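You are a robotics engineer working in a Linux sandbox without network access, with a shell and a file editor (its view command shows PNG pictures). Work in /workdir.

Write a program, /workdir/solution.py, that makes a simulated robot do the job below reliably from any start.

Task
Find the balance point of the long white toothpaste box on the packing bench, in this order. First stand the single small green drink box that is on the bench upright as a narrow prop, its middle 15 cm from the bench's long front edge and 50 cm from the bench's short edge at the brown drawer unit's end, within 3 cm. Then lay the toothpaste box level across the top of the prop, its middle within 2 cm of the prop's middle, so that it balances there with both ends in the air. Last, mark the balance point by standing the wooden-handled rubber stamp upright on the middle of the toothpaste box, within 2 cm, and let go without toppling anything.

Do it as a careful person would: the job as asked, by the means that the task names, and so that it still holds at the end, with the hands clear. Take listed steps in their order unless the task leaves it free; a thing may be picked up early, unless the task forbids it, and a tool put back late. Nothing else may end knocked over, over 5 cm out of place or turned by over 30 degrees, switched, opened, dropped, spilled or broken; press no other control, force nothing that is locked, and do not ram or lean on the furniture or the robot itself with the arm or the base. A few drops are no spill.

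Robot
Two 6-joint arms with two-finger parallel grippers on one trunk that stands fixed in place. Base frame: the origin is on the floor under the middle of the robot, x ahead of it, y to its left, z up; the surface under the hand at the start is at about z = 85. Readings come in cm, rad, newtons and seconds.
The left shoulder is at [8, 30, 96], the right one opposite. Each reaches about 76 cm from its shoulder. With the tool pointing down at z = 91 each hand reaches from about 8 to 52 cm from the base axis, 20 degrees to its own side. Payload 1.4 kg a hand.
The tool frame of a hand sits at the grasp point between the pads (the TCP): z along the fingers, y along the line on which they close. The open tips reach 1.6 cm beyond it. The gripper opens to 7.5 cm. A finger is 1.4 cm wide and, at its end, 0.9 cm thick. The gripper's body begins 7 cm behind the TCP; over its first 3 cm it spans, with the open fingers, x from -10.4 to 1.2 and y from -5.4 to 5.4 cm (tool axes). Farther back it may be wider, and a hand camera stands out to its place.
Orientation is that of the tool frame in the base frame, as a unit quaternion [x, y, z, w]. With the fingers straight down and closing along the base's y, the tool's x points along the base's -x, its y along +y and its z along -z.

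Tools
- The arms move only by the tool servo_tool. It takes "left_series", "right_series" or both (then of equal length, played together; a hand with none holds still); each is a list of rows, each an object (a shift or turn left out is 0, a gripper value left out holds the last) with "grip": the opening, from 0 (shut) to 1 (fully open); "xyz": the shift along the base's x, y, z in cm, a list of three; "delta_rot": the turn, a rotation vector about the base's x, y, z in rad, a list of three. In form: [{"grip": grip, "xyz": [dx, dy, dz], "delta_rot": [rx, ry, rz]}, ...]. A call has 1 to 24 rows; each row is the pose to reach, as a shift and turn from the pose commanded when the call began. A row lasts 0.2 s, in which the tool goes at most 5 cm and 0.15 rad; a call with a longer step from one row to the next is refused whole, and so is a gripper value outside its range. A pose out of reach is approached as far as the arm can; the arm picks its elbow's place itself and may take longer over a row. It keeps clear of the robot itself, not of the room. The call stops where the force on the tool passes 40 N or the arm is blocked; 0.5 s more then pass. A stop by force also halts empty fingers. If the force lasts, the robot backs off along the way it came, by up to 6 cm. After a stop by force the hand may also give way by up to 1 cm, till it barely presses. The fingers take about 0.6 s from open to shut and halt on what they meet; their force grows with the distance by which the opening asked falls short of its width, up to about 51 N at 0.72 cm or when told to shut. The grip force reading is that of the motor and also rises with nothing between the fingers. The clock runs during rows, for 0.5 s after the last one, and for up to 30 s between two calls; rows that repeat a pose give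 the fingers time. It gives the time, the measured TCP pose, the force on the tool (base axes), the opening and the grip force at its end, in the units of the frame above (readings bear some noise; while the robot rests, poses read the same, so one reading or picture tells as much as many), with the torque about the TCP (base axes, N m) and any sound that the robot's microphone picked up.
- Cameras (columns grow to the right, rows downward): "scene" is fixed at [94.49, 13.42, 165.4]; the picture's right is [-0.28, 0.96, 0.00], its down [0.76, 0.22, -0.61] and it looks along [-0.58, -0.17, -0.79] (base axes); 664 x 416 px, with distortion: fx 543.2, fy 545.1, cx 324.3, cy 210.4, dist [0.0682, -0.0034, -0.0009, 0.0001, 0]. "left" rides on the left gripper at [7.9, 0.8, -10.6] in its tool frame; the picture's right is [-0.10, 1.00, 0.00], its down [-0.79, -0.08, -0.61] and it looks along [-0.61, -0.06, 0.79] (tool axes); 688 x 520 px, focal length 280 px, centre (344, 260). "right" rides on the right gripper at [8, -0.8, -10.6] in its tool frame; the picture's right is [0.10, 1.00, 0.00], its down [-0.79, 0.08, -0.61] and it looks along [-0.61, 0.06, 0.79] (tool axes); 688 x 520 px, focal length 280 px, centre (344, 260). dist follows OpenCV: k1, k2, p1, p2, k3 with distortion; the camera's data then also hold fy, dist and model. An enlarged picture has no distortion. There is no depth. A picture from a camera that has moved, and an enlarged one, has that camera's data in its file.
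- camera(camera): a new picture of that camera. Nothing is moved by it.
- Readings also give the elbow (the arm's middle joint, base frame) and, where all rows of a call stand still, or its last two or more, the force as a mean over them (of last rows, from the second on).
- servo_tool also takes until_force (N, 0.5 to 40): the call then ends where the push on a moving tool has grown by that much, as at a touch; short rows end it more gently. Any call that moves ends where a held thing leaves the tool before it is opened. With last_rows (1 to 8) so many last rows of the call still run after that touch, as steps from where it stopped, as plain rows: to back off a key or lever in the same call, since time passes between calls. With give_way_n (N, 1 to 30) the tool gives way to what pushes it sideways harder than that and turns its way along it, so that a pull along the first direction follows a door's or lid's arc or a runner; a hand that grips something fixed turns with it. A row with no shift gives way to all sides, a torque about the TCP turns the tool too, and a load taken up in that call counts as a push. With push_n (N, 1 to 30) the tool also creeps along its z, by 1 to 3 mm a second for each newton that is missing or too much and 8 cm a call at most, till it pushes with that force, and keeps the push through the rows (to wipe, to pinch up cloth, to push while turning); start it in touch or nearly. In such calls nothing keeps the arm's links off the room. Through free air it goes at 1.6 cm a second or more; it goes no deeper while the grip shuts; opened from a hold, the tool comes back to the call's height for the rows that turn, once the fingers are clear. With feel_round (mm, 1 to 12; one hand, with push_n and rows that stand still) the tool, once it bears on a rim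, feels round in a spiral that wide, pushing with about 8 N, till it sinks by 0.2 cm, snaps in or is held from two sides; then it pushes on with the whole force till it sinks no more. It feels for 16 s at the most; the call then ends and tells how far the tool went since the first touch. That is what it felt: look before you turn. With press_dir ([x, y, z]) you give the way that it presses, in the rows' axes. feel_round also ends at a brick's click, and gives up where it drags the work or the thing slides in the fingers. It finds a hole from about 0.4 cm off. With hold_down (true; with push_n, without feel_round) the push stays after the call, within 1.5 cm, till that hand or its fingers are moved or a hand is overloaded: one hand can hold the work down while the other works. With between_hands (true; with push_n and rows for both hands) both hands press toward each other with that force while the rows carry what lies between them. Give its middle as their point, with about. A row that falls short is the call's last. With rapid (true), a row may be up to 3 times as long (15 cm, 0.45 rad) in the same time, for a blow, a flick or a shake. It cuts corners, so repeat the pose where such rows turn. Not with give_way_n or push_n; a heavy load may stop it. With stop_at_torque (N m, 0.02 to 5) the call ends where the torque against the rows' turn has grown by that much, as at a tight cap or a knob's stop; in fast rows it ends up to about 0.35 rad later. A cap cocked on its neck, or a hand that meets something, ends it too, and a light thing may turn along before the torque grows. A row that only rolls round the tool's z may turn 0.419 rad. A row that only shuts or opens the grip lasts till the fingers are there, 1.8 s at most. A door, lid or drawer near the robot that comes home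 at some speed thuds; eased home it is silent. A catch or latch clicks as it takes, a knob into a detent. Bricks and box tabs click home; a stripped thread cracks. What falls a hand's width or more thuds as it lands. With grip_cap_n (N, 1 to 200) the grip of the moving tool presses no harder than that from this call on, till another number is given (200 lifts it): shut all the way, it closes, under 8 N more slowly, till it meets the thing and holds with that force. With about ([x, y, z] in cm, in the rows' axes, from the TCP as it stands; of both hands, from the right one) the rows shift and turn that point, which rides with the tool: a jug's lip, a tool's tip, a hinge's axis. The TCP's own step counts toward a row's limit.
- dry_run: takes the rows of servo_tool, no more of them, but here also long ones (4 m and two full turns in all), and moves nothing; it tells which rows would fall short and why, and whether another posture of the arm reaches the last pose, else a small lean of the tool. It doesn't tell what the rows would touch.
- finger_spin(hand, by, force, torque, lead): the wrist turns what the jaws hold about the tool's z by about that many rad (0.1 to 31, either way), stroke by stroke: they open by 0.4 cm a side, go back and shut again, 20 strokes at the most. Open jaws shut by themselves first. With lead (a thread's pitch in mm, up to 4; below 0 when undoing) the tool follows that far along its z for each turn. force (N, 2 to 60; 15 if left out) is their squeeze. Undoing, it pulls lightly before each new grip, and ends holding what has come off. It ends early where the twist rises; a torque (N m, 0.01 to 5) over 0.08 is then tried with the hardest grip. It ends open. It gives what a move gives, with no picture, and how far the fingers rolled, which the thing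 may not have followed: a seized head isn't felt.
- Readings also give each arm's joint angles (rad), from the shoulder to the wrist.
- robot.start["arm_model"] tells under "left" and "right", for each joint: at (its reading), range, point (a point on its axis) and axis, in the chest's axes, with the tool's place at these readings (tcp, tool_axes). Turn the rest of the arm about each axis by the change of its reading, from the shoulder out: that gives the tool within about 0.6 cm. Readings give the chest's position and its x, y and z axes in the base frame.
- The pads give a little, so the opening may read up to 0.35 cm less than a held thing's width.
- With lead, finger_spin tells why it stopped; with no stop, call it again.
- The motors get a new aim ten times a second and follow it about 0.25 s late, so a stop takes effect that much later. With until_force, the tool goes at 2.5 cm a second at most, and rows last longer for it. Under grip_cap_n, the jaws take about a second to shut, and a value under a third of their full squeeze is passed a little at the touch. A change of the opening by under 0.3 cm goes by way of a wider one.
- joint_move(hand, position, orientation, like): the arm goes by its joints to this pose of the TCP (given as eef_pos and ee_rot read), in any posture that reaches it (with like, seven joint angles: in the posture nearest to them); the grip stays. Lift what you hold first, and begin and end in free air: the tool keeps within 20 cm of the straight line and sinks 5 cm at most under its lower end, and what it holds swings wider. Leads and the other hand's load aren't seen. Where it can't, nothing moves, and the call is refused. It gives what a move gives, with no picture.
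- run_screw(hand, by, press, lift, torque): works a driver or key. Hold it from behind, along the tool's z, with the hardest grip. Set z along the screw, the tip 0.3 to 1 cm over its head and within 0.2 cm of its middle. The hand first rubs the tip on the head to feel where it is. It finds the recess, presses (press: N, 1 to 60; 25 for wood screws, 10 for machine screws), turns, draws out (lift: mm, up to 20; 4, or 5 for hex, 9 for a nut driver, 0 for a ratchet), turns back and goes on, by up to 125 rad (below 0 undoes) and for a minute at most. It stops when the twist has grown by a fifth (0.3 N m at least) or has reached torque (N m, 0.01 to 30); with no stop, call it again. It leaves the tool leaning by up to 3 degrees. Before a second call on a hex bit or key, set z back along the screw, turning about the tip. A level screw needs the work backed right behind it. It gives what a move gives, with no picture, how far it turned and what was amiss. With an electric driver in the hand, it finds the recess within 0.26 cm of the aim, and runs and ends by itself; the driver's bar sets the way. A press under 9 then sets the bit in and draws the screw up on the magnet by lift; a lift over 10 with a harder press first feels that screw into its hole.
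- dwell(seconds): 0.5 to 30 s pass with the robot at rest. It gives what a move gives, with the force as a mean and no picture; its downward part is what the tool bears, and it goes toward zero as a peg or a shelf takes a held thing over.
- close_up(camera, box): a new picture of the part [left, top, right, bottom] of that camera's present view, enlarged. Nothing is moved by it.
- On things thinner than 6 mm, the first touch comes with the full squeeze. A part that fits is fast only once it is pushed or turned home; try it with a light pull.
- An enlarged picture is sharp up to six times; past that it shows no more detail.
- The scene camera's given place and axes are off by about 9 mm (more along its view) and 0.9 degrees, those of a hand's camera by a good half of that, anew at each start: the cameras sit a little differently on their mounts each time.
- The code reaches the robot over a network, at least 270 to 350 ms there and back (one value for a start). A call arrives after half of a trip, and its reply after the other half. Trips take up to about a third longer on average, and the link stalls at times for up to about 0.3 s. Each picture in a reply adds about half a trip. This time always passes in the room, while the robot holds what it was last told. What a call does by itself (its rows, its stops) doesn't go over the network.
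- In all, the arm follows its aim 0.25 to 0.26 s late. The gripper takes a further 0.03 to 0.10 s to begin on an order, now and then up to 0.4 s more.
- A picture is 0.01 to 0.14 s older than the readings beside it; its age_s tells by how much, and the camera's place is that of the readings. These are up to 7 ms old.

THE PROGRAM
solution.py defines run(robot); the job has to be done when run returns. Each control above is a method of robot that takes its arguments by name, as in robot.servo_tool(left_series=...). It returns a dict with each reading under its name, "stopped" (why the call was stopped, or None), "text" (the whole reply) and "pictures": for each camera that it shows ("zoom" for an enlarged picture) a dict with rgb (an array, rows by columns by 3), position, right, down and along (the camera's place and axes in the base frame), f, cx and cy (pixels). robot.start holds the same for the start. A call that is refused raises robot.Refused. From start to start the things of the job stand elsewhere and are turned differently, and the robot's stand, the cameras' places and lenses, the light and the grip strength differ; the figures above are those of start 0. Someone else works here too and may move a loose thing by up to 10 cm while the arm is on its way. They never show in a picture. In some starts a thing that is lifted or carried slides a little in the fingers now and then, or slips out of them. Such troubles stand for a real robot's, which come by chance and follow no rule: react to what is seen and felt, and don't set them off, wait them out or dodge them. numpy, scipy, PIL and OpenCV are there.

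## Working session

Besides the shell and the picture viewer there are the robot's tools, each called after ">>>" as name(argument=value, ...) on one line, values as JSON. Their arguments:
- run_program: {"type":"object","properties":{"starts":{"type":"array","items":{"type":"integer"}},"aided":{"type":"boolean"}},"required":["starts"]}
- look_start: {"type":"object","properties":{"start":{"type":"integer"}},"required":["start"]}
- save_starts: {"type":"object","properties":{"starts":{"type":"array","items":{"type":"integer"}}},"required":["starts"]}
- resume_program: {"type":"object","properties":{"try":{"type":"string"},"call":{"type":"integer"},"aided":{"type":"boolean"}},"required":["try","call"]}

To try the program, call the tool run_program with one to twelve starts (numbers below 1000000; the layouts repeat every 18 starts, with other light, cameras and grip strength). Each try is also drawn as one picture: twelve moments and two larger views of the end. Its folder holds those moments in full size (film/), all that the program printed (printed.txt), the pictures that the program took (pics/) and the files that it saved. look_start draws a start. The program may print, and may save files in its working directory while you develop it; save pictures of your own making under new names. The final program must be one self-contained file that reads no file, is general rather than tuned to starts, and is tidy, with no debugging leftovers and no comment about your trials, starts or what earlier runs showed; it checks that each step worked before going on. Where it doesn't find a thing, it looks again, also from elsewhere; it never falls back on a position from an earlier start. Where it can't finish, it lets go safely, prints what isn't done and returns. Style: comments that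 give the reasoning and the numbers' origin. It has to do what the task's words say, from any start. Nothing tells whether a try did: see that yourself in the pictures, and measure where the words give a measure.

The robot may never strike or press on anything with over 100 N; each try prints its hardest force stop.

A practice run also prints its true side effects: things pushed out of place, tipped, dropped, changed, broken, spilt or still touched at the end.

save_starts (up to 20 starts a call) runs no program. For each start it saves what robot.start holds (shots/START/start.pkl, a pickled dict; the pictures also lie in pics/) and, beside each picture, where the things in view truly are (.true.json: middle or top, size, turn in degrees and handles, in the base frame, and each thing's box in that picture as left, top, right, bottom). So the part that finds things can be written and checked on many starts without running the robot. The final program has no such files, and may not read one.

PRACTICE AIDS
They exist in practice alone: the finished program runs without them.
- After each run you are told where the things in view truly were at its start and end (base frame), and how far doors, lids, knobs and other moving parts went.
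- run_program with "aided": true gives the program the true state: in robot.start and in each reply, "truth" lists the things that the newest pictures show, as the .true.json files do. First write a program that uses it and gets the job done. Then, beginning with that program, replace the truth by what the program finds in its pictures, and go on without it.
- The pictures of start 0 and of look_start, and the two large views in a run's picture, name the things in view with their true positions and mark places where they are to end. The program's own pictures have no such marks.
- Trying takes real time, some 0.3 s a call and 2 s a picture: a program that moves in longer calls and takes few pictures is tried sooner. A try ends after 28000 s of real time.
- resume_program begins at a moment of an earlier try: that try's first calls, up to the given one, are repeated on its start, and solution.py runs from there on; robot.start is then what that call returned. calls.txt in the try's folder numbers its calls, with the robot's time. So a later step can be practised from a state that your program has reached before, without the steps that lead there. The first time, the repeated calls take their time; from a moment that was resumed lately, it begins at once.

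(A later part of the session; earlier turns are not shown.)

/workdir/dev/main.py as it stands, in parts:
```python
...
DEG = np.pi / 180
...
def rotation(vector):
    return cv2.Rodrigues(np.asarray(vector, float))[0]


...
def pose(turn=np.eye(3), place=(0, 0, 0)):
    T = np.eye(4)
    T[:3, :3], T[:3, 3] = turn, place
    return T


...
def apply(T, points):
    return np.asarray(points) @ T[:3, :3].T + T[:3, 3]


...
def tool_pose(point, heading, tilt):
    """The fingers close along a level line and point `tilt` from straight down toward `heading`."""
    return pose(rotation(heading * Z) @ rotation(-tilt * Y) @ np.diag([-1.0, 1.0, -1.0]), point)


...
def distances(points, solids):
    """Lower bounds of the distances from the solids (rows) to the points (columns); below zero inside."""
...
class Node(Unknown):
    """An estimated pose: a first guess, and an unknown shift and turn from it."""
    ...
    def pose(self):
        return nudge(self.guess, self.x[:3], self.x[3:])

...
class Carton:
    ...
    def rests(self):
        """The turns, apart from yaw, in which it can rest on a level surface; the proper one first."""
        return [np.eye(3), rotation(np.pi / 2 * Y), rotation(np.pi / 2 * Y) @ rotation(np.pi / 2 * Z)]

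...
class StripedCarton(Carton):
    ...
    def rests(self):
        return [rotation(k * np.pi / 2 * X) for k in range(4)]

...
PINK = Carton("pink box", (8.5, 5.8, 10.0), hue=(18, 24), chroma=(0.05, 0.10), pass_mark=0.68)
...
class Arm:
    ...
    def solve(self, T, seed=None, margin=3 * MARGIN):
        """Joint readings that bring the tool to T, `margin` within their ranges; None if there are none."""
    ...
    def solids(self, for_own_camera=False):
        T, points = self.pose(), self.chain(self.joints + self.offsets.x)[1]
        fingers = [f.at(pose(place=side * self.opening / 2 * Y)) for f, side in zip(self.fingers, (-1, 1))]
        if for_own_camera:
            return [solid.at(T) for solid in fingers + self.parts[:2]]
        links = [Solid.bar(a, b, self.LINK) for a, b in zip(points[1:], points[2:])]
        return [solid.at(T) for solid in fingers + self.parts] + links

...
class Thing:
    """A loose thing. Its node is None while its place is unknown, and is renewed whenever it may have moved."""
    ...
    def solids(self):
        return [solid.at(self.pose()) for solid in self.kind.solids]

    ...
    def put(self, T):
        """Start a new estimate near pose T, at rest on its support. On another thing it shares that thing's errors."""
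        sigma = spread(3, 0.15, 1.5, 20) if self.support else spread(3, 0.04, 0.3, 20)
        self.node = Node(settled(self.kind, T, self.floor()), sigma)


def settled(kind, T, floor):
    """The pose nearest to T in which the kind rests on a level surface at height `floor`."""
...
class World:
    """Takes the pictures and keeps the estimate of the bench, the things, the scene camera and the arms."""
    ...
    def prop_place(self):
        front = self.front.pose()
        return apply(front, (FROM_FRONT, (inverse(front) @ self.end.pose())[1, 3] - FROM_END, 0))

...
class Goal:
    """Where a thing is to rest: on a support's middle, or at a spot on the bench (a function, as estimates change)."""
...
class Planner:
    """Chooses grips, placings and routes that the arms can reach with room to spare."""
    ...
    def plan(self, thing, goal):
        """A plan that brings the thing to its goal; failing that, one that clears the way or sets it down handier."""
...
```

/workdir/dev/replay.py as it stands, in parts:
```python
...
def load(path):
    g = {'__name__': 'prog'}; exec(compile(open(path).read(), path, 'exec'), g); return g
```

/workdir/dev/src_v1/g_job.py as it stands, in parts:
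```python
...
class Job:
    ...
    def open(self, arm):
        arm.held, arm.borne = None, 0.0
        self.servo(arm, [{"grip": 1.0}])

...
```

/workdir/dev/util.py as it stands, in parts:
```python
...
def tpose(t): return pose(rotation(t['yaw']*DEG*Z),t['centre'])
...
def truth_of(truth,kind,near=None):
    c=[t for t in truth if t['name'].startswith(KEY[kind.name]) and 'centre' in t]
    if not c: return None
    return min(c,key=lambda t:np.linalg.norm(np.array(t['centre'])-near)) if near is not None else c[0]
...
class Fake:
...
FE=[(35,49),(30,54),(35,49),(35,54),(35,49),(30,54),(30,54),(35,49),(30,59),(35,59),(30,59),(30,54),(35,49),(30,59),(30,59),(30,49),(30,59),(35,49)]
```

```bash
cd /workdir; grep -vE "reach|emblem|slid" runs/023_start116/trace.txt | cut -c1-175 | awk '/SABOT/{f=1} f' | head -120
```

```text
[158 321s] SABOTAGE stamp (42.2 1.4 95.5 y-12 l40.5)
[160 325s] SETBACK the stamp slipped out of the fingers
[169 336s]   relocate drink box FAILED
[175 336s]   relocate drink box (43.1 16.3 87.0 y-159 l90.1) l0.89 r0.81 s0.87 true [41.9, 17.2, 87.0] yNone tNone err [ 1.22 -0.89  0.03]
[181 336s]   relocate toothpaste box (40.0 28.0 87.1 y-2 l89.9) r0.82 s0.87 true [38.6, 28.8, 87.1] y-1.0 t90 err [ 1.37 -0.85  0.01]
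[187 336s]   relocate stamp FAILED
[190 336s]   relocate stamp (41.7 6.7 86.6 y-169 l90.1) l0.72 r0.63 s0.77 true [40.7, 8.0, 86.6] y11.0 t89 err [ 1.05 -1.26  0.02]
[190 336s] review 
        drink box (43.1 16.3 87.0 y-159 l90.1) n3 true [41.9, 17.2, 87.0] yNone tNone err [ 1.23 -0.92  0.01] 
        toothpaste box (40.0 27.9 87.1 y-2 l89.9) n2 true [38.6, 28.8, 87.1] y-1.0 t90 err [ 1.38 -0.86 -0.  ] 
        stamp (41.7 6.7 86.6 y-169 l90.1) n3 true [40.7, 8.0, 86.6] y11.0 t89 err [ 1.05 -1.26  0.02] [46.01  7.83 85.  ]
[191 411s] PLAN drink box left cost 10.4 tilt 35 to [ 40.61 -14.19  85.  ]
[195 444s]   relocate drink box (43.1 16.3 87.0 y-159 l90.1) l0.83 r0.85 s0.86 true [41.9, 17.2, 87.0] yNone tNone err [ 1.21 -0.95 -0.  ]
[199 449s]   relocate drink box (43.1 16.3 87.0 y-159 l90.1) r0.85 s0.87 true [41.9, 17.2, 87.0] yNone tNone err [ 1.21 -0.94 -0.  ]
[203 455s]   relocate drink box (43.2 16.3 87.0 y-159 l90.1) l0.81 r0.84 true [41.9, 17.2, 87.0] yNone tNone err [ 1.25 -0.92 -0.01]
[207 460s]   relocate drink box (43.2 16.3 87.0 y-159 l90.1) l0.79 r0.82 true [41.9, 17.2, 87.0] yNone tNone err [ 1.26 -0.9  -0.01]
[213 470s]   held (42.9 16.3 90.4 y-158 l88.4) l0.84 r0.83 grasp [-1.91 -0.03  1.8 ] true [41.7, 17.3, 90.3] yNone tNone err [ 1.23 -0.96  0.09]
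[213 470s] picked width 4.68
[218 484s]   held (40.6 -14.1 90.6 y-129 l90.2) l0.85 r0.84 s0.85 grasp [-1.98 -0.    1.78] true [39.9, -13.1, 90.5] yNone tNone err [ 0.67 -0.99  0.13]
[223 494s]   held (40.6 -14.4 89.3 y-129 l89.7) l0.86 r0.81 s0.81 grasp [-1.99 -0.02  1.83] true [39.9, -13.4, 89.1] yNone tNone err [ 0.67 -1.03  0.17]
[223 494s]   lined up 2.5 [-0.04 -0.24  2.27]
[227 503s]   held (40.5 -14.3 88.0 y-130 l89.2) l0.84 r0.86 s0.78 grasp [-1.99 -0.03  1.81] true [39.8, -13.2, 87.8] yNone tNone err [ 0.65 -1.05  0.18]
[227 503s]   lined up 1.0 [-0.15 -0.07  0.98]
[229 511s]   lowered gap 0.18
[233 512s]   held (40.5 -14.3 87.1 y-129 l90.5) l0.83 r0.85 s0.81 grasp [-2.01 -0.01  1.75] true [39.9, -13.3, 87.0] yNone tNone err [ 0.64 -1.03  0.06]
[238 524s]     DROPPED scene stamp 0.81/1.00
[241 524s]     DROPPED scene stamp 0.76/1.00
[241 524s]   relocate stamp (41.4 6.5 86.6 y-165 l90.0) s0.76 true [40.2, 7.9, 86.6] y16.0 t89 err [ 1.19 -1.45 -0.  ]
[241 524s] review 
        drink box (40.5 -14.3 87.0 y-129 l90.1) n3 true [39.9, -13.3, 87.0] yNone tNone err [ 0.64 -1.02  0.02] 
        toothpaste box (40.1 27.8 87.1 y-2 l89.9) n3 true [38.6, 28.8, 87.1] y-1.0 t90 err [ 1.46 -1.   -0.  ] 
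        stamp (41.4 6.5 86.6 y-165 l90.0) n1 true [40.2, 7.9, 86.6] y16.0 t89 err [ 1.19 -1.45 -0.  ] [46.07  7.67 85.  ]
[243 538s] PLAN stamp right cost 6.1 tilt 30 to [ 52.3  -30.45  85.  ]
[248 575s]   relocate stamp (41.4 6.6 86.6 y-165 l90.1) r0.58 l0.71 s0.78 true [40.2, 7.9, 86.6] y16.0 t89 err [ 1.17 -1.33  0.02]
[252 581s]   relocate stamp (41.3 6.6 86.6 y-165 l90.0) r0.59 l0.74 s0.78 true [40.2, 7.9, 86.6] y16.0 t89 err [ 1.15 -1.32 -0.  ]
[256 587s]     DROPPED left stamp 0.72/1.00
[256 587s]   relocate stamp (41.3 6.7 86.6 y-163 l89.9) r0.59 s0.81 true [40.2, 7.9, 86.6] y16.0 t89 err [ 1.12 -1.18  0.01]
[260 593s]   relocate stamp (41.2 6.8 86.6 y-165 l90.0) l0.68 s0.75 true [40.2, 7.9, 86.6] y16.0 t89 err [ 1.03 -1.11  0.01]
[265 602s]     DROPPED left stamp 0.80/0.37
[265 602s]   held (41.4 7.2 90.5 y-163 l93.5) s0.92 grasp [ 1.77 -0.06 -1.18] true [40.2, 8.0, 89.8] y18.0 t89 err [ 1.17 -0.76  0.68]
[265 602s] picked width 2.99
[270 624s]   held FAILED
[274 634s]   held FAILED
[274 634s]   lined up 2.5 [0.02 0.02 2.68]
[278 645s]   held (52.5 -30.9 86.6 y78 l75.0) r0.54 l0.57 s0.56 grasp [ 2.28  0.   -0.44] true [52.4, -28.7, 87.1] y-104.0 t83 err [ 0.08 -2.2  -0.53]
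[283 661s]   held (52.4 -30.3 87.7 y74 l93.6) l0.55 s0.58 grasp [ 1.97 -0.04 -0.55] true [52.4, -28.4, 88.0] y-106.0 t98 err [ 0.02 -1.94 -0.27]
[288 674s]   held FAILED
[288 674s]   lined up 1.0 [0.   0.3  0.91]
[291 688s]   lowered gap -0.07
[295 689s]   held (52.1 -30.7 86.3 y75 l89.5) l0.56 s0.59 grasp [ 2.14 -0.02 -0.42] true [52.1, -28.6, 86.8] y-104.0 t93 err [-0.03 -2.07 -0.48]
[300 704s] review 
        drink box (40.5 -14.3 87.0 y-130 l90.1) n5 true [39.9, -13.3, 87.0] yNone tNone err [ 0.59 -1.    0.02] 
        toothpaste box (40.1 27.8 87.1 y-2 l89.9) n4 true [38.6, 28.8, 87.1] y-1.0 t90 err [ 1.45 -1.01 -0.  ] 
        stamp (52.0 -30.1 86.6 y78 l90.0) n3 true [52.0, -28.6, 86.6] y-102.0 t89 err [ 0.02 -1.45 -0.01] [46.05  7.67 85.  ]
[301 713s] PLAN drink box right cost 4.4 tilt 30 to [46.05  7.67 85.  ]
[306 723s]   relocate drink box (40.5 -14.4 87.0 y-130 l90.0) r0.86 l0.63 s0.84 true [39.9, -13.3, 87.0] yNone tNone err [ 0.55 -1.07  0.  ]
[310 730s]   relocate drink box (40.4 -14.4 87.0 y-130 l90.0) r0.86 l0.65 s0.85 true [39.9, -13.3, 87.0] yNone tNone err [ 0.52 -1.07  0.  ]
[314 736s]   relocate drink box (40.4 -14.4 87.0 y-130 l90.0) r0.82 l0.67 s0.82 true [39.9, -13.3, 87.0] yNone tNone err [ 0.48 -1.08  0.  ]
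[318 742s]   relocate drink box (40.3 -14.3 87.0 y-129 l90.0) r0.85 l0.63 s0.83 true [39.9, -13.3, 87.0] yNone tNone err [ 0.43 -1.03 -0.  ]
[324 752s]   held (40.3 -14.5 90.2 y-129 l88.6) r0.87 l0.70 s0.73 grasp [1.82 0.01 1.63] true [39.9, -13.3, 90.2] yNone tNone err [ 0.44 -1.19 -0.05]
[324 752s] picked width 4.81
[329 768s]   held (45.8 7.8 93.9 y126 l2.6) r0.87 l0.86 s0.83 grasp [1.98 0.12 1.5 ] true [44.7, 8.9, 93.9] yNone tNone err [ 1.05 -1.12  0.03]
[334 776s]   held (46.0 7.7 93.8 y127 l0.2) r0.87 l0.87 s0.83 grasp [1.98 0.11 1.49] true [44.9, 8.9, 93.7] yNone tNone err [ 1.1  -1.19  0.05]
[334 776s]   lined up 2.5 [-0.01  0.05  2.5 ]
[341 786s]   held (46.0 7.7 92.2 y126 l0.4) r0.89 l0.85 s0.84 grasp [1.93 0.14 1.51] true [44.9, 8.8, 92.1] yNone tNone err [ 1.07 -1.12  0.06]
[341 786s]   lined up 1.0 [-0.04  0.02  0.91]
[344 794s]   lowered gap 0.04
[348 795s]   held (45.8 7.7 91.3 y127 l0.1) r0.85 l0.84 s0.83 grasp [1.94 0.12 1.49] true [44.7, 8.8, 91.2] yNone tNone err [ 1.12 -1.09  0.1 ]
[354 805s] review 
        drink box (45.8 7.7 91.3 y127 l0.1) n3 true [44.7, 8.8, 91.2] yNone tNone err [ 1.12 -1.09  0.07] 
        toothpaste box (40.1 27.7 87.1 y-2 l89.9) n9 true [38.6, 28.8, 87.1] y-1.0 t90 err [ 1.46 -1.05 -0.01] 
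        stamp (51.9 -30.1 86.6 y78 l90.0) n4 true [52.0, -28.6, 86.6] y-102.0 t89 err [-0.08 -1.47 -0.02] [46.01  7.66 85.  ]
[355 816s] PLAN toothpaste box left cost 9.5 tilt 20 to [45.82  7.71 97.53]
[359 828s]   relocate toothpaste box (40.1 27.8 87.1 y-2 l90.0) l0.88 r0.86 s0.87 true [38.6, 28.8, 87.1] y-1.0 t90 err [ 1.48 -1.05 -0.02]
[363 834s]   relocate toothpaste box (40.1 27.7 87.1 y-3 l90.0) l0.89 r0.87 s0.79 true [38.6, 28.8, 87.1] y-1.0 t90 err [ 1.47 -1.1  -0.01]
[367 839s]   relocate toothpaste box (40.1 27.7 87.1 y-2 l90.1) l0.90 r0.88 s0.87 true [38.6, 28.8, 87.1] y-1.0 t90 err [ 1.46 -1.08 -0.01]
[371 845s]   relocate toothpaste box (40.0 27.7 87.1 y-2 l90.1) l0.92 r0.88 s0.87 true [38.6, 28.8, 87.1] y-1.0 t90 err [ 1.41 -1.09 -0.02]
[377 854s]   held (40.0 27.6 90.5 y-2 l90.7) l0.80 r0.85 s0.88 grasp [ 5.88 -0.11 -1.82] true [38.6, 28.7, 90.6] y-1.0 t90 err [ 1.4  -1.08 -0.1 ]
[377 854s] picked width 3.69
[384 874s]   held (44.8 7.0 102.7 y-63 l1.5) l0.94 r0.87 s0.82 grasp [ 4.92  0.03 -1.85] true [43.7, 8.0, 102.5] y-61.0 t1 err [ 1.09 -1.01  0.17]
[389 885s]   held (45.7 7.6 101.6 y-63 l0.9) l0.95 r0.87 s0.83 grasp [ 4.92  0.01 -1.83] true [44.6, 8.6, 101.5] y-61.0 t0 err [ 1.14 -1.03  0.15]
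[389 885s]   lined up 2.5 [-0.03 -0.11  2.23]
[394 894s]   held (45.7 7.5 100.5 y-63 l1.0) l0.94 r0.85 s0.83 grasp [ 4.89 -0.04 -1.67] true [44.6, 8.6, 100.4] y-61.0 t1 err [ 1.13 -1.14  0.08]
[394 894s]   lined up 1.0 [-0.05 -0.19  1.06]
[398 906s]   lowered gap -0.08
[402 907s]   held (45.9 7.6 99.3 y-62 l0.6) l0.93 r0.84 s0.82 grasp [ 5.01  0.01 -1.89] true [44.8, 8.8, 99.2] y-60.0 t0 err [ 1.05 -1.16  0.11]
[407 922s] review 
        drink box (45.8 7.6 91.3 y127 l0.2) n12 true [44.7, 8.8, 91.2] yNone tNone err [ 1.09 -1.19  0.08] 
        toothpaste box (45.7 7.7 99.4 y-62 l0.8) n3 true [44.6, 8.8, 99.3] y-61.0 t0 err [ 1.14 -1.1   0.1 ] 
        stamp (52.0 -30.1 86.6 y79 l89.8) n9 true [52.0, -28.6, 86.6] y-102.0 t89 err [-0.03 -1.52 -0.02] [45.99  7.71 85.  ]
[410 940s] PLAN stamp right cost 12.6 tilt 30 to [ 52.07 -30.53  85.  ]
[414 949s]   relocate stamp (51.9 -30.1 86.6 y79 l89.9) r0.66 l0.60 s0.73 true [52.0, -28.6, 86.6] y-102.0 t89 err [-0.05 -1.51 -0.01]
[418 956s]   relocate stamp (51.9 -30.1 86.6 y79 l90.0) r0.57 l0.60 s0.72 true [52.0, -28.6, 86.6] y-102.0 t89 err [-0.05 -1.52 -0.01]
[422 962s]   relocate stamp (51.9 -30.2 86.6 y79 l90.0) r0.57 l0.61 s0.74 true [52.0, -28.6, 86.6] y-102.0 t89 err [-0.08 -1.59 -0.03]
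[427 970s]   relocate stamp (51.8 -30.2 86.6 y77 l89.9) r0.59 l0.62 s0.57 true [52.0, -28.6, 86.6] y-102.0 t89 err [-0.25 -1.57 -0.02]
[434 980s]   relocate stamp (51.9 -30.2 86.6 y80 l89.9) l0.62 s0.54 true [52.0, -28.6, 86.6] y-102.0 t89 err [-0.12 -1.62 -0.04]
[440 992s]   held FAILED
[440 992s] picked width 2.98
[444 1004s]   held FAILED
[449 1018s]   held FAILED
[449 1018s]   lined up 2.5 [0.1  0.06 2.5 ]
[454 1030s]   held FAILED
[454 1030s]   lined up 1.0 [0.04 0.05 0.99]
[457 1043s]   lowered gap 0.00
[461 1044s]   held FAILED
[466 1058s] review 
        drink box (45.8 7.5 91.3 y127 l0.2) n14 true [44.7, 8.8, 91.2] yNone tNone err [ 1.09 -1.26  0.08] 
        toothpaste box (45.8 7.6 99.4 y-62 l1.3) n9 true [44.6, 8.8, 99.3] y-61.0 t0 err [ 1.16 -1.16  0.09] 
        stamp (52.4 -30.1 86.6 y45 l90.0) n2 true [52.5, -28.6, 86.6] y-134.0 t89 err [-0.12 -1.49 -0.01] [45.99  7.66 85.  ]
[467 1070s] PLAN stamp right cost 7.0 tilt 30 to [ 44.17 -22.38  85.  ]
[471 1088s]   relocate stamp (52.3 -30.0 86.6 y45 l89.9) r0.67 s0.63 true [52.5, -28.6, 86.6] y-134.0 t89 err [-0.17 -1.43 -0.  ]
[475 1095s]   relocate stamp (52.3 -30.1 86.6 y45 l90.0) r0.58 s0.61 true [52.5, -28.6, 86.6] y-134.0 t89 err [-0.16 -1.45 -0.01]
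[480 1103s]   relocate stamp (52.3 -30.1 86.6 y45 l90.0) r0.59 s0.63 true [52.5, -28.6, 86.6] y-134.0 t89 err [-0.18 -1.48 -0.01]
[485 1112s]   relocate stamp (52.3 -30.1 86.6 y45 l89.9) r0.56 s0.62 true [52.5, -28.6, 86.6] y-134.0 t89 err [-0.21 -1.5  -0.02]
[492 1122s]   relocate stamp (52.3 -30.1 86.6 y45 l89.9) r0.54 s0.60 true [52.5, -28.6, 86.6] y-134.0 t89 err [-0.23 -1.53 -0.02]
[499 1130s]   relocate stamp (52.3 -30.1 86.6 y46 l90.0) s0.60 true [52.5, -28.6, 86.6] y-134.0 t89 err [-0.22 -1.48 -0.  ]
[506 1145s] SETBACK the right hand met something
[511 1148s] review 
        drink box (45.8 7.5 91.3 y127 l0.1) n16 true [44.7, 8.8, 91.2] yNone tNone err [ 1.05 -1.3   0.08] 
        toothpaste box (45.7 7.6 99.4 y-62 l1.7) n11 true [44.6, 8.8, 99.3] y-61.0 t0 err [ 1.14 -1.21  0.09] 
```

View /workdir/runs/023_start116/film.png

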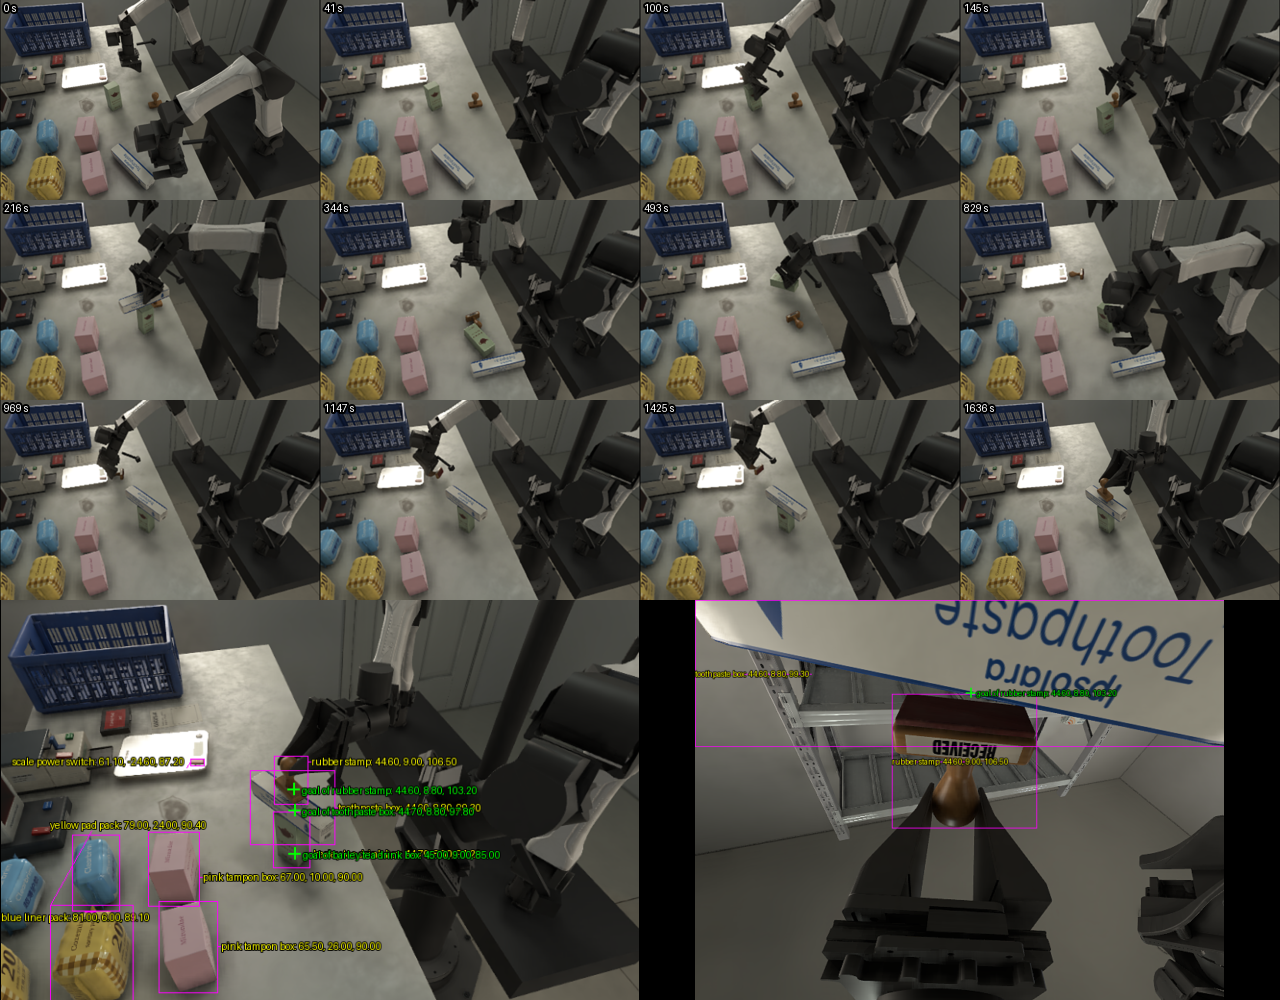

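```bash
cd /workdir; for d in runs/0*; do [ -f $d/trace.txt ] || continue; grep -H -E "SETBACK|SABOT" $d/trace.txt | sed 's/runs\///; s/\/trace.txt:/ /' | cut -c1-110 | awk '{k=$0; sub(/\[[^]]*\]/,"",k); if(k!=p) print; p=k}'; done | grep -E "slip|slid|SABOT" | cut -c1-120; cat dev/t_plan.py
```

```text
012_start11 [100 185s] SETBACK the toothpaste box slipped out of the fingers
012_start16 [ 46 106s] SETBACK the drink box slipped out of the fingers
012_start4 [101 188s] SETBACK the toothpaste box slipped out of the fingers
014_start100 [145 285s] SABOTAGE stamp (43.1 -3.6 107.2 y132 l2.8)
014_start100 [147 291s] SETBACK the stamp slipped out of the fingers
014_start101 [140 302s] SABOTAGE tooth (48.3 20.2 103.4 y-17 l13.5)
014_start101 [142 307s] SETBACK the toothpaste box slipped out of the fingers
014_start102 [ 43 106s] SABOTAGE drink (55.8 -6.3 98.6 y17 l24.3)
014_start102 [ 45 112s] SETBACK the drink box slipped out of the fingers
015_start100 [154 296s] SABOTAGE stamp (43.2 -3.5 106.9 y140 l2.8)
015_start100 [156 301s] SETBACK the stamp slipped out of the fingers
015_start103 [ 45 114s] SETBACK the drink box slid in the fingers
015_start103 [140 296s] SABOTAGE tooth (49.4 16.4 106.4 y-19 l150.9)
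015_start103 [142 301s] SETBACK the toothpaste box slipped out of the fingers
015_start105 [117 273s] SABOTAGE tooth (43.9 -1.1 103.6 y-46 l0.6)
015_start105 [119 277s] SETBACK the toothpaste box slipped out of the fingers
016_start104 [183 397s] SABOTAGE stamp (46.0 9.2 109.8 y0 l1.5)
016_start104 [185 402s] SETBACK the stamp slipped out of the fingers
016_start106 [111 193s] SETBACK the toothpaste box slid in the fingers
016_start106 [227 444s] SETBACK the toothpaste box slipped out of the fingers
016_start106 [322 644s] SABOTAGE stamp (41.4 0.0 94.4 y177 l2.0)
016_start106 [324 649s] SETBACK the stamp slipped out of the fingers
016_start107 [ 95 191s] SABOTAGE tooth (52.1 8.7 94.4 y-166 l0.8)
016_start107 [ 97 196s] SETBACK the toothpaste box slipped out of the fingers
017_start203 [ 48  97s] SETBACK the drink box slid in the fingers
017_start205 [125 254s] SETBACK the toothpaste box slid in the fingers
018_start213 [155 292s] SETBACK the toothpaste box slipped out of the fingers
019_start235 [102 187s] SETBACK the toothpaste box slipped out of the fingers
020_start208 [ 48 111s] SETBACK the drink box slid in the fingers
020_start219 [ 44 105s] SETBACK the drink box slid in the fingers
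020_start219 [163 325s] SETBACK the toothpaste box slipped out of the fingers
021_start232 [ 50 131s] SETBACK the drink box slid in the fingers
022_start109 [182 392s] SABOTAGE stamp (48.4 -9.1 98.2 y5 l1.7)
022_start109 [184 397s] SETBACK the stamp slipped out of the fingers
022_start110 [114 205s] SETBACK the toothpaste box slid in the fingers
022_start110 [208 418s] SABOTAGE stamp (48.7 -13.5 104.6 y91 l48.9)
022_start110 [210 423s] SETBACK the stamp slipped out of the fingers
022_start111 [ 52 101s] SABOTAGE drink (60.4 -2.4 98.0 y46 l35.5)
022_start111 [ 54 107s] SETBACK the drink box slipped out of the fingers
022_start112 [118 222s] SABOTAGE tooth (51.7 2.4 104.5 y176 l10.7)
022_start112 [120 226s] SETBACK the toothpaste box slipped out of the fingers
022_start113 [148 318s] SABOTAGE stamp (46.3 4.7 112.1 y177 l34.8)
022_start113 [150 323s] SETBACK the stamp slipped out of the fingers
022_start114 [ 46 111s] SABOTAGE drink (49.8 -6.3 101.4 y-159 l20.5)
022_start114 [ 48 117s] SETBACK the drink box slipped out of the fingers
022_start114 [161 349s] SETBACK the toothpaste box slipped out of the fingers
023_start103 [ 53 118s] SETBACK the drink box slid in the fingers
023_start103 [ 90 178s] SABOTAGE drink (46.9 10.0 96.4 y68 l30.3)
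023_start103 [ 92 183s] SETBACK the drink box slipped out of the fingers
023_start103 [136 255s] SETBACK the drink box slid in the fingers
023_start103 [369 736s] SABOTAGE stamp (39.6 1.7 93.2 y-43 l1.6)
023_start103 [371 740s] SETBACK the stamp slipped out of the fingers
023_start110 [158 313s] SABOTAGE stamp (51.2 -1.0 110.8 y5 l26.2)
023_start110 [160 317s] SETBACK the stamp slipped out of the fingers
023_start111 [ 53 100s] SABOTAGE drink (60.2 -2.3 97.5 y46 l35.2)
023_start111 [ 55 106s] SETBACK the drink box slipped out of the fingers
023_start111 [159 301s] SETBACK the toothpaste box slipped out of the fingers
023_start115 [ 42  98s] SABOTAGE drink (51.0 -8.4 96.1 y122 l26.2)
023_start115 [ 44 105s] SETBACK the drink box slipped out of the fingers
023_start116 [158 321s] SABOTAGE stamp (42.2 1.4 95.5 y-12 l40.5)
023_start116 [160 325s] SETBACK the stamp slipped out of the fingers
023_start117 [117 217s] SABOTAGE tooth (48.8 8.9 103.3 y150 l15.4)
023_start117 [119 221s] SETBACK the toothpaste box slipped out of the fingers
from util import *
import os
for s in [int(a) for a in sys.argv[1:]]:
    st=pickle.load(open(f'shots/{s}/start.pkl','rb'))
    th=[t for c in ('scene','left','right') for t in json.load(open(f'shots/{s}/pics/000_{c}.true.json'))['things']]
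    w=World(Fake(st)); P=Planner(w,1.2,float(os.environ.get("B",0.8)))
    fr,en=FE[s%18]; w.front=Node(pose(place=(fr,0,85)),np.ones(6)); w.end=Node(pose(place=(fr+15,en,85)),np.ones(6))
    for t in w.stack:
        tt=truth_of(th,t.kind)
        t.put(tpose(tt))
    for y,x in ((en-33,35.5),(en-49,37)):
        g=Thing(PINK); tt=truth_of(th,PINK,np.array([fr+x,y,90])); g.put(tpose(tt)); w.goods.append(g)
    home={}
    for a in w.arms.values(): a.joints=home[a]=a.solve(tool_pose((38,34*a.side,113),-38*DEG*a.side,53*DEG))
    goals=[Goal(spot=w.prop_place),Goal(w.drink),Goal(w.paste)]
    k=0
    for rounds in range(6):
        if k==3: break
        t0=time.time(); p=P.plan(w.stack[k],goals[k]); t1=time.time()
        if not p: print(s,w.stack[k].kind.name,'NO PLAN'); break
        a=p.arm; T0=p.thing.pose()@inverse(p.grasp); T1=p.goal.pose(p.thing.kind,p.turn)@inverse(p.grasp)
        d=lambda T:'(%.0f %.0f) h%4.0f t%3.0f'%(T[0,3],T[1,3],np.degrees(np.arctan2(-T[0,1],T[1,1])),np.degrees(np.arctan2(-T[2,0]*-1,-T[2,2]))*-1)
        rs=[]
        try:
            rs.append(len(P.route(a,a.solve(P.backed(T0)))))
            a.joints=a.solve(nudge(T0,3.5*Z)); a.held=p.thing; a.grasp=p.grasp; a.opening=p.width
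            rs.append(len(P.route(a,a.solve(nudge(T1,3.5*Z)))))
            a.held=None; a.opening=7.5; p.thing.support=p.goal.support; p.thing.put(p.goal.pose(p.thing.kind,p.turn)); a.joints=a.solve(P.backed(T1))
            rs.append(len(P.route(a,home[a])))
        except Setback as e: rs.append(str(e)); a.held=None; a.opening=7.5; p.thing.support=p.goal.support; p.thing.put(p.goal.pose(p.thing.kind,p.turn))
        a.joints=home[a]
        print('%2d %-6s %-5s %s c%.1f w%.1f %s -> %s %s %.1fs %.1fs'%(s,p.thing.kind.name[:6],a.hand,'' if p.goal is goals[k] else 'ASIDE',p.cost,p.width,d(T0),d(T1),rs,t1-t0,time.time()-t1),flush=True)
        k+= p.goal is goals[k]
```

```bash
cd /workdir; grep -vE "emblem|slid " runs/023_start116/trace.txt | cut -c1-150 | awk '/^\[(14[5-9]|15[0-9]|160|49[0-9]|50[0-9]) /' | head -40; echo; grep -vE "emblem" runs/023_start103/trace.txt | grep -E "PLAN|SETB|SABO|slid|picked" | cut -c1-150
```

```text
[145 289s]   relocate stamp (38.9 -3.4 88.9 y-1 l0.1) r0.79 l0.75 true [38.0, -2.4, 88.9] y1.0 t0 err [ 0.86 -1.01  0.  ]
[148 296s]     reach right (38.9 -3.4 91.2 y-106 l124.5) miss [0.01 0.09 0.02] 0.2 deg
[151 296s]   relocate stamp (38.9 -3.2 88.9 y-0 l0.1) r0.81 l0.75 true [38.0, -2.4, 88.9] y1.0 t0 err [ 0.88 -0.83  0.01]
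[154 306s]     reach right (39.0 -3.6 94.4 y-106 l124.4) miss [-0.12  0.03 -0.03] 0.2 deg
[157 306s]   held (38.8 -3.2 92.3 y-1 l3.5) r0.87 l0.70 grasp [1.55 0.05 1.44] true [37.9, -2.5, 92.2] y1.0 t0 err [ 0.91 -0.68  0.07]
[157 306s] picked width 2.95
[158 321s]     reach right (42.4 2.3 96.4 y-114 l162.7) miss [0.19 0.1  0.97] 1.5 deg
[158 321s] SABOTAGE stamp (42.2 1.4 95.5 y-12 l40.5)
[160 325s] SETBACK the stamp slipped out of the fingers
[492 1122s]   relocate stamp (52.3 -30.1 86.6 y45 l89.9) r0.54 s0.60 true [52.5, -28.6, 86.6] y-134.0 t89 err [-0.23 -1.53 -0.02]
[496 1130s]     reach right (53.9 -31.7 87.4 y135 l149.9) miss [-0.1  -0.06  0.36] 0.3 deg
[499 1130s]   relocate stamp (52.3 -30.1 86.6 y46 l90.0) s0.60 true [52.5, -28.6, 86.6] y-134.0 t89 err [-0.22 -1.48 -0.  ]
[502 1137s]     reach right (53.9 -31.7 87.4 y136 l150.0) miss [-0.14 -0.1   0.09] 0.5 deg
[506 1145s] SETBACK the right hand met something
[508 1148s]     reach right (55.3 -31.3 89.7 y134 l149.7) miss [-0.06  0.02 -0.75] 1.0 deg

[ 24  74s] PLAN drink box right cost 1.7 tilt 55 to [46.03  9.01 85.  ]
[ 49 107s]   slid 2.60
[ 53 118s] SETBACK the drink box slid in the fingers
[ 63 136s] PLAN drink box right cost 1.7 tilt 55 to [46.11  9.01 85.  ]
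[ 89 170s]   slid 0.09
[ 89 170s] picked width 3.53
[ 90 178s] SABOTAGE drink (46.9 10.0 96.4 y68 l30.3)
[ 92 183s] SETBACK the drink box slipped out of the fingers
[107 207s] PLAN drink box right cost 7.6 tilt 30 to [46.19  9.   85.  ]
[132 242s]   slid 3.31
[136 255s] SETBACK the drink box slid in the fingers
[149 277s] PLAN drink box right cost 7.6 tilt 30 to [46.13  9.07 85.  ]
[173 312s]   slid 3.82
[176 322s] SETBACK the drink box slid in the fingers
[189 344s] PLAN drink box right cost 8.4 tilt 20 to [ 45.22 -13.93  85.  ]
[208 396s]   slid 0.11
[208 396s] picked width 3.28
[236 457s] PLAN drink box right cost 4.5 tilt 30 to [46.14  9.12 85.  ]
[254 489s]   slid 0.11
[254 489s] picked width 3.35
[286 559s] PLAN toothpaste box left cost 2.0 tilt 45 to [46.32  9.45 97.53]
[316 611s]   slid 0.02
[316 611s] picked width 4.10
[344 675s] PLAN stamp left cost 0.6 tilt 50 to [ 46.63   9.34 101.43]
[368 724s]   slid 0.20
[368 724s] picked width 3.00
[369 736s] SABOTAGE stamp (39.6 1.7 93.2 y-43 l1.6)
[371 740s] SETBACK the stamp slipped out of the fingers
[387 772s] PLAN stamp left cost 1.0 tilt 50 to [ 46.64   9.42 101.45]
[415 823s]   slid 0.18
[415 823s] picked width 2.99
```

```bash
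cd /workdir; for r in 012_start11 012_start16 012_start4 016_start106 018_start213 019_start235 020_start219 022_start114 023_start111; do echo "== $r"; grep -vE "emblem|slid [0-9]" runs/$r/trace.txt | awk '{a[NR]=$0} /SABOT/{s=NR} /slipped/{if(NR-s>2) e=NR} END{for(i=e-3;i<=e;i++) print a[i]; for(i=e+1;i<=NR;i++){ if(a[i]~/relocate (tooth|drink)/ && a[i]!~/FAILED/){print a[i]; break}}}' | cut -c1-140; done
```

```text
== 012_start11
[ 96 179s]     reach left (47.5 22.7 91.2 y176 l145.5) miss [ 0.25  0.03 -0.4 ] 0.0 deg
[ 96 179s] picked width 3.72
[ 99 179s]   held (46.8 22.9 86.9 y177 l0.7) l0.82 r0.80 s0.61 grasp [2.86 0.16 2.86] true [47.4, 22.4, 86.9] y176.0 t0 err [-0.6   0.54 -0.
[100 185s] SETBACK the toothpaste box slipped out of the fingers
[106 186s]   relocate toothpaste box (46.9 22.8 86.9 y177 l0.1) s0.77 true [47.4, 22.4, 86.9] y176.0 t0 err [-0.54  0.42 -0.  ]
== 012_start16
[ 41  97s] picked width 4.68
[ 44  97s]   held (61.0 -5.7 91.4 y125 l2.4) r0.85 l0.87 s0.88 grasp [5.34 0.04 3.08] true [59.9, -5.3, 91.5] yNone tNone err [ 1.06 -0.43 -
[ 45 105s] SETBACK the right arm was stopped: stopped in row 10 (right hand): the held thing left the tool; the commanded pose is now the me
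[ 46 106s] SETBACK the drink box slipped out of the fingers
[ 52 108s]   relocate drink box (59.9 -2.7 91.2 y137 l0.1) s0.85 true [58.8, -2.3, 91.2] yNone tNone err [ 1.06 -0.37  0.05]
== 012_start4
[ 97 178s]     reach left (55.8 12.8 91.1 y-159 l134.8) miss [-0.07  0.19 -0.35] 0.7 deg
[ 97 178s] picked width 4.09
[100 178s]   held (55.5 13.0 88.2 y20 l1.1) l0.64 r0.84 s0.85 grasp [ 1.94 -0.06  1.79] true [55.1, 12.0, 88.2] y-162.0 t1 err [ 0.42  1.05 
[101 188s] SETBACK the toothpaste box slipped out of the fingers
[107 189s]   relocate toothpaste box (54.3 12.9 87.1 y17 l90.1) s0.76 true [55.2, 12.0, 86.9] y-163.0 t0 err [-0.95  0.86  0.2 ]
== 016_start106
[217 424s]   relocate toothpaste box (49.9 33.9 86.9 y1 l0.1) l0.77 r0.84 true [47.9, 34.2, 86.9] y2.0 t0 err [ 1.97 -0.29 -0.  ]
[219 431s]     reach left (49.9 33.9 87.4 y-179 l134.9) miss [0.03 0.06 0.02] 0.3 deg
[222 431s]   relocate toothpaste box (49.9 33.9 86.9 y1 l0.1) l0.82 r0.85 true [47.9, 34.2, 86.9] y2.0 t0 err [ 2.   -0.29 -0.  ]
[227 444s] SETBACK the toothpaste box slipped out of the fingers
[242 450s]   relocate toothpaste box (50.0 33.8 86.9 y1 l0.1) l0.92 r0.84 s0.86 true [48.1, 34.2, 86.9] y2.0 t0 err [ 1.9  -0.39  0.  ]
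== 018_start213
[150 279s]     reach left (39.4 25.9 91.4 y159 l144.8) miss [-0.34  0.03 -0.7 ] 1.2 deg
[153 279s]   held (39.0 26.0 89.6 y159 l1.3) l0.62 r0.81 s0.77 grasp [ 0.46 -0.01  0.95]
[153 279s] picked width 4.07
[155 292s] SETBACK the toothpaste box slipped out of the fingers
[169 296s]   relocate toothpaste box (40.0 25.0 86.9 y161 l0.1) l0.88 r0.89 s0.85
== 019_start235
[ 97 174s]     reach left (52.9 22.2 90.8 y135 l135.0) miss [-0.01  0.12 -0.14] 0.4 deg
[100 174s]   held (52.8 22.5 90.0 y-45 l1.0) l0.78 r0.81 grasp [ 0.25 -0.12  0.35]
[100 174s] picked width 4.09
[102 187s] SETBACK the toothpaste box slipped out of the fingers
[116 191s]   relocate toothpaste box (48.8 19.4 86.9 y-31 l0.1) l0.89 r0.83 s0.86
== 020_start219
[202 400s]     reach left (57.0 20.7 90.4 y111 l135.4) miss [0.02 0.05 0.15] 0.1 deg
[205 400s]   held (56.9 20.6 90.4 y-69 l0.9) l0.73 r0.86 s0.88 grasp [-0.13 -0.07  0.31] true [57.1, 18.8, 90.4] y-71.0 t0 err [-0.19  1.77 
[205 400s] picked width 4.13
[207 412s] SETBACK the toothpaste box slipped out of the fingers
[222 417s]   relocate toothpaste box (56.3 17.0 86.9 y-51 l0.1) l0.84 r0.84 s0.87 true [56.3, 15.3, 86.9] y-52.0 t0 err [-0.04  1.7  -0.01]
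== 022_start114
[156 335s]     reach left (43.0 21.9 90.9 y147 l145.2) miss [-0.14 -0.02 -0.68] 1.3 deg
[159 335s]   held (42.4 22.2 89.7 y-33 l1.3) l0.79 r0.86 s0.87 grasp [0.33 0.07 0.51] true [42.6, 22.2, 89.7] y-32.0 t1 err [-0.22 -0.05  0.
[159 335s] picked width 4.11
[161 349s] SETBACK the toothpaste box slipped out of the fingers
[175 353s]   relocate toothpaste box (45.7 13.5 86.9 y-23 l0.1) l0.83 r0.80 s0.86 true [45.9, 13.7, 86.9] y-23.0 t0 err [-0.23 -0.2  -0.02]
== 023_start111
[154 290s]     reach left (57.0 21.4 91.1 y112 l134.7) miss [ 0.08 -0.    0.33] 0.2 deg
[157 290s]   held (57.0 21.4 90.8 y-68 l0.4) l0.82 r0.80 s0.78 grasp [ 0.22 -0.07  0.76] true [56.9, 19.5, 90.7] y-69.0 t0 err [0.15 1.88 0.
[157 290s] picked width 4.13
[159 301s] SETBACK the toothpaste box slipped out of the fingers
[173 304s]   relocate toothpaste box (56.6 21.4 86.9 y-68 l0.1) l0.61 r0.80 s0.86 true [56.7, 19.5, 86.9] y-69.0 t0 err [-0.05  1.93 -0.04]
```

```bash
cd /workdir; grep -A3 "review" runs/023_start110/trace.txt | tail -4 | cut -c1-150; grep -A3 "review" runs/023_start115/trace.txt | tail -4 | cut -c1-150
cat > dev/t_drop.py <<'EOF'
# t_drop.py kind n : share of random drop states for which a plan is found
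from util import *
kind=sys.argv[1]; n=int(sys.argv[2]); rng=np.random.default_rng(1); ok=0
for i in range(n):
    s=int(rng.integers(18))
    st=pickle.load(open(f'shots/{s}/start.pkl','rb'))
    th=[t for c in ('scene','left','right') for t in json.load(open(f'shots/{s}/pics/000_{c}.true.json'))['things']]
    w=World(Fake(st)); P=Planner(w,1.2,0.8); C=Planner(w,0.5,0)
    fr,en=FE[s%18]; w.front=Node(pose(place=(fr,0,85)),np.ones(6)); w.end=Node(pose(place=(fr+15,en,85)),np.ones(6))
    for t in w.stack: t.put(tpose(truth_of(th,t.kind)))
    for y,x in ((en-33,35.5),(en-49,37)):
        g=Thing(PINK); g.put(tpose(truth_of(th,PINK,np.array([fr+x,y,90])))); w.goods.append(g)
    for a in w.arms.values(): a.joints=a.solve(tool_pose((38,34*a.side,113),-38*DEG*a.side,53*DEG))
    goals=[Goal(spot=w.prop_place),Goal(w.drink),Goal(w.paste)]; k=['drink','paste','stamp'].index(kind)
    for j in range(k):
        t=w.stack[j]; t.support=goals[j].support; t.put(goals[j].pose(t.kind,rotation((30 if j==0 else rng.uniform(-50,10))*DEG*Z)))
    t=w.stack[k]; p0=t.pose()[:3,3]; t.node=None
    while True:
        p=p0+rng.uniform()**1.5*(w.prop_place()-p0)+rng.normal(size=3)*3
        T=settled(t.kind,pose(rotation(rng.uniform(0,7)*Z)@t.kind.rests()[(1 if k!=1 else 0)+(k!=2)*int(rng.integers(2))],p),85)
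        if distances(apply(T,t.kind.skin),w.solids()).min()>0.3 and T[0,3]>fr+2: break
    t.put(T); t0=time.time()
    pl=P.plan(t,goals[k]); c=''
    if not pl: pl=C.plan(t,goals[k]); c='close'
    ok+=bool(pl)
    print(s,'at',T[:2,3],'rel',T[:2,3]-w.prop_place()[:2],'zaxis %.0f xaxis %.0f'%(np.degrees(np.arctan2(T[1,2],T[0,2])),np.degrees(np.arctan2(T[1,0],T[0,0]))), (pl.thing.kind.name,pl.arm.hand,'%.1f'%pl.cost,'direct' if pl.goal is goals[k] else 'aside',c) if pl else 'NONE','%.0fs'%(time.time()-t0),flush=True)
print(ok,'of',n)
EOF
export OMP_NUM_THREADS=1 OPENBLAS_NUM_THREADS=1; (timeout 550 python dev/t_drop.py stamp 20 > /tmp/d_stamp.txt 2>&1 &) ; timeout 550 python dev/t_drop.py drink 20 > /tmp/d_drink.txt 2>&1; sleep 5; cat /tmp/d_stamp.txt /tmp/d_drink.txt
```

```text
[208 345s] review 
        drink box (50.3 -1.4 91.3 y-152 l0.2) n31 true [50.2, -0.5, 91.2] yNone tNone err [ 0.08 -0.93  0.1 ] 
        toothpaste box (50.5 -1.2 99.4 y175 l1.6) n38 true [50.4, -0.3, 99.3] y176.0 t0 err [ 0.09 -0.88  0.07] 
        stamp (52.9 6.2 86.5 y15 l89.4) n24 true [52.7, 6.9, 86.6] y17.0 t89 err [ 0.21 -0.73 -0.13] [50.15 -1.79 85.  ]
[ 96 137s] review 
        drink box (57.3 -3.8 87.0 y124 l90.3) n42 true [57.2, -4.0, 87.0] yNone tNone err [0.06 0.25 0.  ] 
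        toothpaste box (51.5 17.0 86.9 y173 l0.5) n45 true [51.7, 16.9, 86.9] y172.0 t0 err [-0.18  0.07  0.04] 
        stamp (42.8 -24.8 88.8 y80 l0.4) n31 true [42.6, -24.7, 88.9] y79.0 t0 err [ 0.2  -0.08 -0.1 ] [49.84 -1.04 85.  ]
8 at [34.47  0.94] rel [-10.53  -8.06] zaxis -28 xaxis 62 NONE 3s
4 at [ 42.72 -11.21] rel [ -7.28 -10.21] zaxis -44 xaxis 46 ('stamp', 'right', '3.4', 'direct', '') 1s
2 at [ 42.56 -26.26] rel [ -7.44 -25.26] zaxis -59 xaxis 31 ('stamp', 'right', '2.7', 'direct', '') 2s
1 at [36.96 -2.24] rel [-8.04 -6.24] zaxis 111 xaxis -159 ('stamp', 'right', '10.7', 'aside', '') 4s
13 at [45.12 -0.94] rel [ 0.12 -9.94] zaxis -114 xaxis -24 ('stamp', 'right', '7.4', 'aside', '') 14s
13 at [33.96  3.04] rel [-11.04  -5.96] zaxis -18 xaxis 72 ('stamp', 'left', '6.4', 'aside', '') 23s
3 at [ 42.39 -18.26] rel [ -7.61 -22.26] zaxis -171 xaxis -81 ('stamp', 'right', '5.7', 'aside', '') 14s
11 at [36.38 -8.37] rel [ -8.62 -12.37] zaxis 86 xaxis 176 ('stamp', 'right', '7.0', 'aside', '') 8s
12 at [44.03 -6.36] rel [-5.97 -5.36] zaxis -28 xaxis 62 NONE 1s
15 at [ 42.51 -13.36] rel [ -2.49 -12.36] zaxis 25 xaxis 115 ('stamp', 'right', '8.3', 'aside', '') 8s
14 at [43.41  1.78] rel [-1.59 -7.22] zaxis 159 xaxis -111 ('stamp', 'right', '7.4', 'direct', 'close') 1s
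0 at [ 43.54 -12.82] rel [ -6.46 -11.82] zaxis -69 xaxis 21 ('stamp', 'right', '2.5', 'direct', '') 1s
11 at [50.19  3.56] rel [ 5.19 -0.44] zaxis 103 xaxis -167 NONE 2s
16 at [37.51 -4.49] rel [ -7.49 -13.49] zaxis -177 xaxis -87 ('stamp', 'left', '4.8', 'direct', '') 3s
3 at [40.89 -3.9 ] rel [-9.11 -7.9 ] zaxis 44 xaxis 134 ('stamp', 'right', '9.4', 'aside', 'close') 8s
0 at [ 48.81 -14.98] rel [ -1.19 -13.98] zaxis -49 xaxis 41 ('stamp', 'right', '7.9', 'aside', '') 9s
2 at [ 45.32 -16.83] rel [ -4.68 -15.83] zaxis 31 xaxis 121 ('stamp', 'right', '3.6', 'direct', '') 2s
1 at [ 48.07 -13.31] rel [  3.07 -17.31] zaxis -52 xaxis 38 ('stamp', 'right', '8.7', 'aside', '') 12s
14 at [40.89  3.67] rel [-4.11 -5.33] zaxis -23 xaxis 67 NONE 2s
7 at [ 48.96 -13.69] rel [ -1.04 -12.69] zaxis 159 xaxis -111 ('stamp', 'right', '8.4', 'aside', '') 16s
16 of 20
8 at [46.76  3.95] rel [ 1.76 -5.05] zaxis 170 xaxis -100 ('drink box', 'left', '8.4', 'direct', '') 3s
4 at [60.1  -5.36] rel [10.1  -4.36] zaxis -144 xaxis -54 ('drink box', 'right', '8.7', 'direct', '') 3s
14 at [46.37  9.39] rel [1.37 0.39] zaxis 162 xaxis 162 ('drink box', 'left', '4.3', 'direct', '') 4s
16 at [57.84 -4.21] rel [ 12.84 -13.21] zaxis 33 xaxis 33 ('drink box', 'right', '9.0', 'aside', '') 59s
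13 at [48.65  5.09] rel [ 3.65 -3.91] zaxis 29 xaxis 119 ('drink box', 'right', '14.1', 'aside', '') 15s
7 at [ 55.02 -22.21] rel [  5.02 -21.21] zaxis 8 xaxis 98 NONE 34s
7 at [ 50.41 -13.37] rel [  0.41 -12.37] zaxis -18 xaxis -18 NONE 78s
3 at [59.22 -7.83] rel [  9.22 -11.83] zaxis -58 xaxis 32 NONE 5s
0 at [55.54 -0.27] rel [5.54 0.73] zaxis -38 xaxis -38 NONE 49s
6 at [ 52.61 -12.74] rel [  7.61 -16.74] zaxis -25 xaxis 65 ('drink box', 'right', '13.5', 'aside', '') 9s
5 at [54.44  0.43] rel [ 9.44 -3.57] zaxis 60 xaxis 60 ('drink box', 'right', '14.9', 'aside', '') 28s
8 at [44.18  8.86] rel [-0.82 -0.14] zaxis -90 xaxis -90 ('drink box', 'right', '6.7', 'direct', '') 3s
16 at [48.34  4.11] rel [ 3.34 -4.89] zaxis -52 xaxis 38 ('drink box', 'left', '13.6', 'aside', '') 17s
3 at [56.02  2.82] rel [ 6.02 -1.18] zaxis 150 xaxis -120 ('drink box', 'left', '5.6', 'direct', '') 6s
5 at [51.75  2.01] rel [ 6.75 -1.99] zaxis 105 xaxis -165 ('drink box', 'left', '7.6', 'direct', '') 4s
7 at [ 57.98 -21.08] rel [  7.98 -20.08] zaxis -98 xaxis -98 NONE 7s
7 at [51.3  -3.01] rel [ 1.3  -2.01] zaxis -142 xaxis -52 ('drink box', 'right', '5.4', 'direct', '') 7s
3 at [55.34  3.59] rel [ 5.34 -0.41] zaxis 103 xaxis -167 ('drink box', 'left', '12.7', 'aside', '') 10s
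13 at [49.65  6.16] rel [ 4.65 -2.84] zaxis -93 xaxis -3 ('drink box', 'right', '7.0', 'direct', '') 3s
8 at [55.36 -4.17] rel [ 10.36 -13.17] zaxis 180 xaxis -90 ('drink box', 'right', '12.1', 'aside', '') 12s
15 of 20
```

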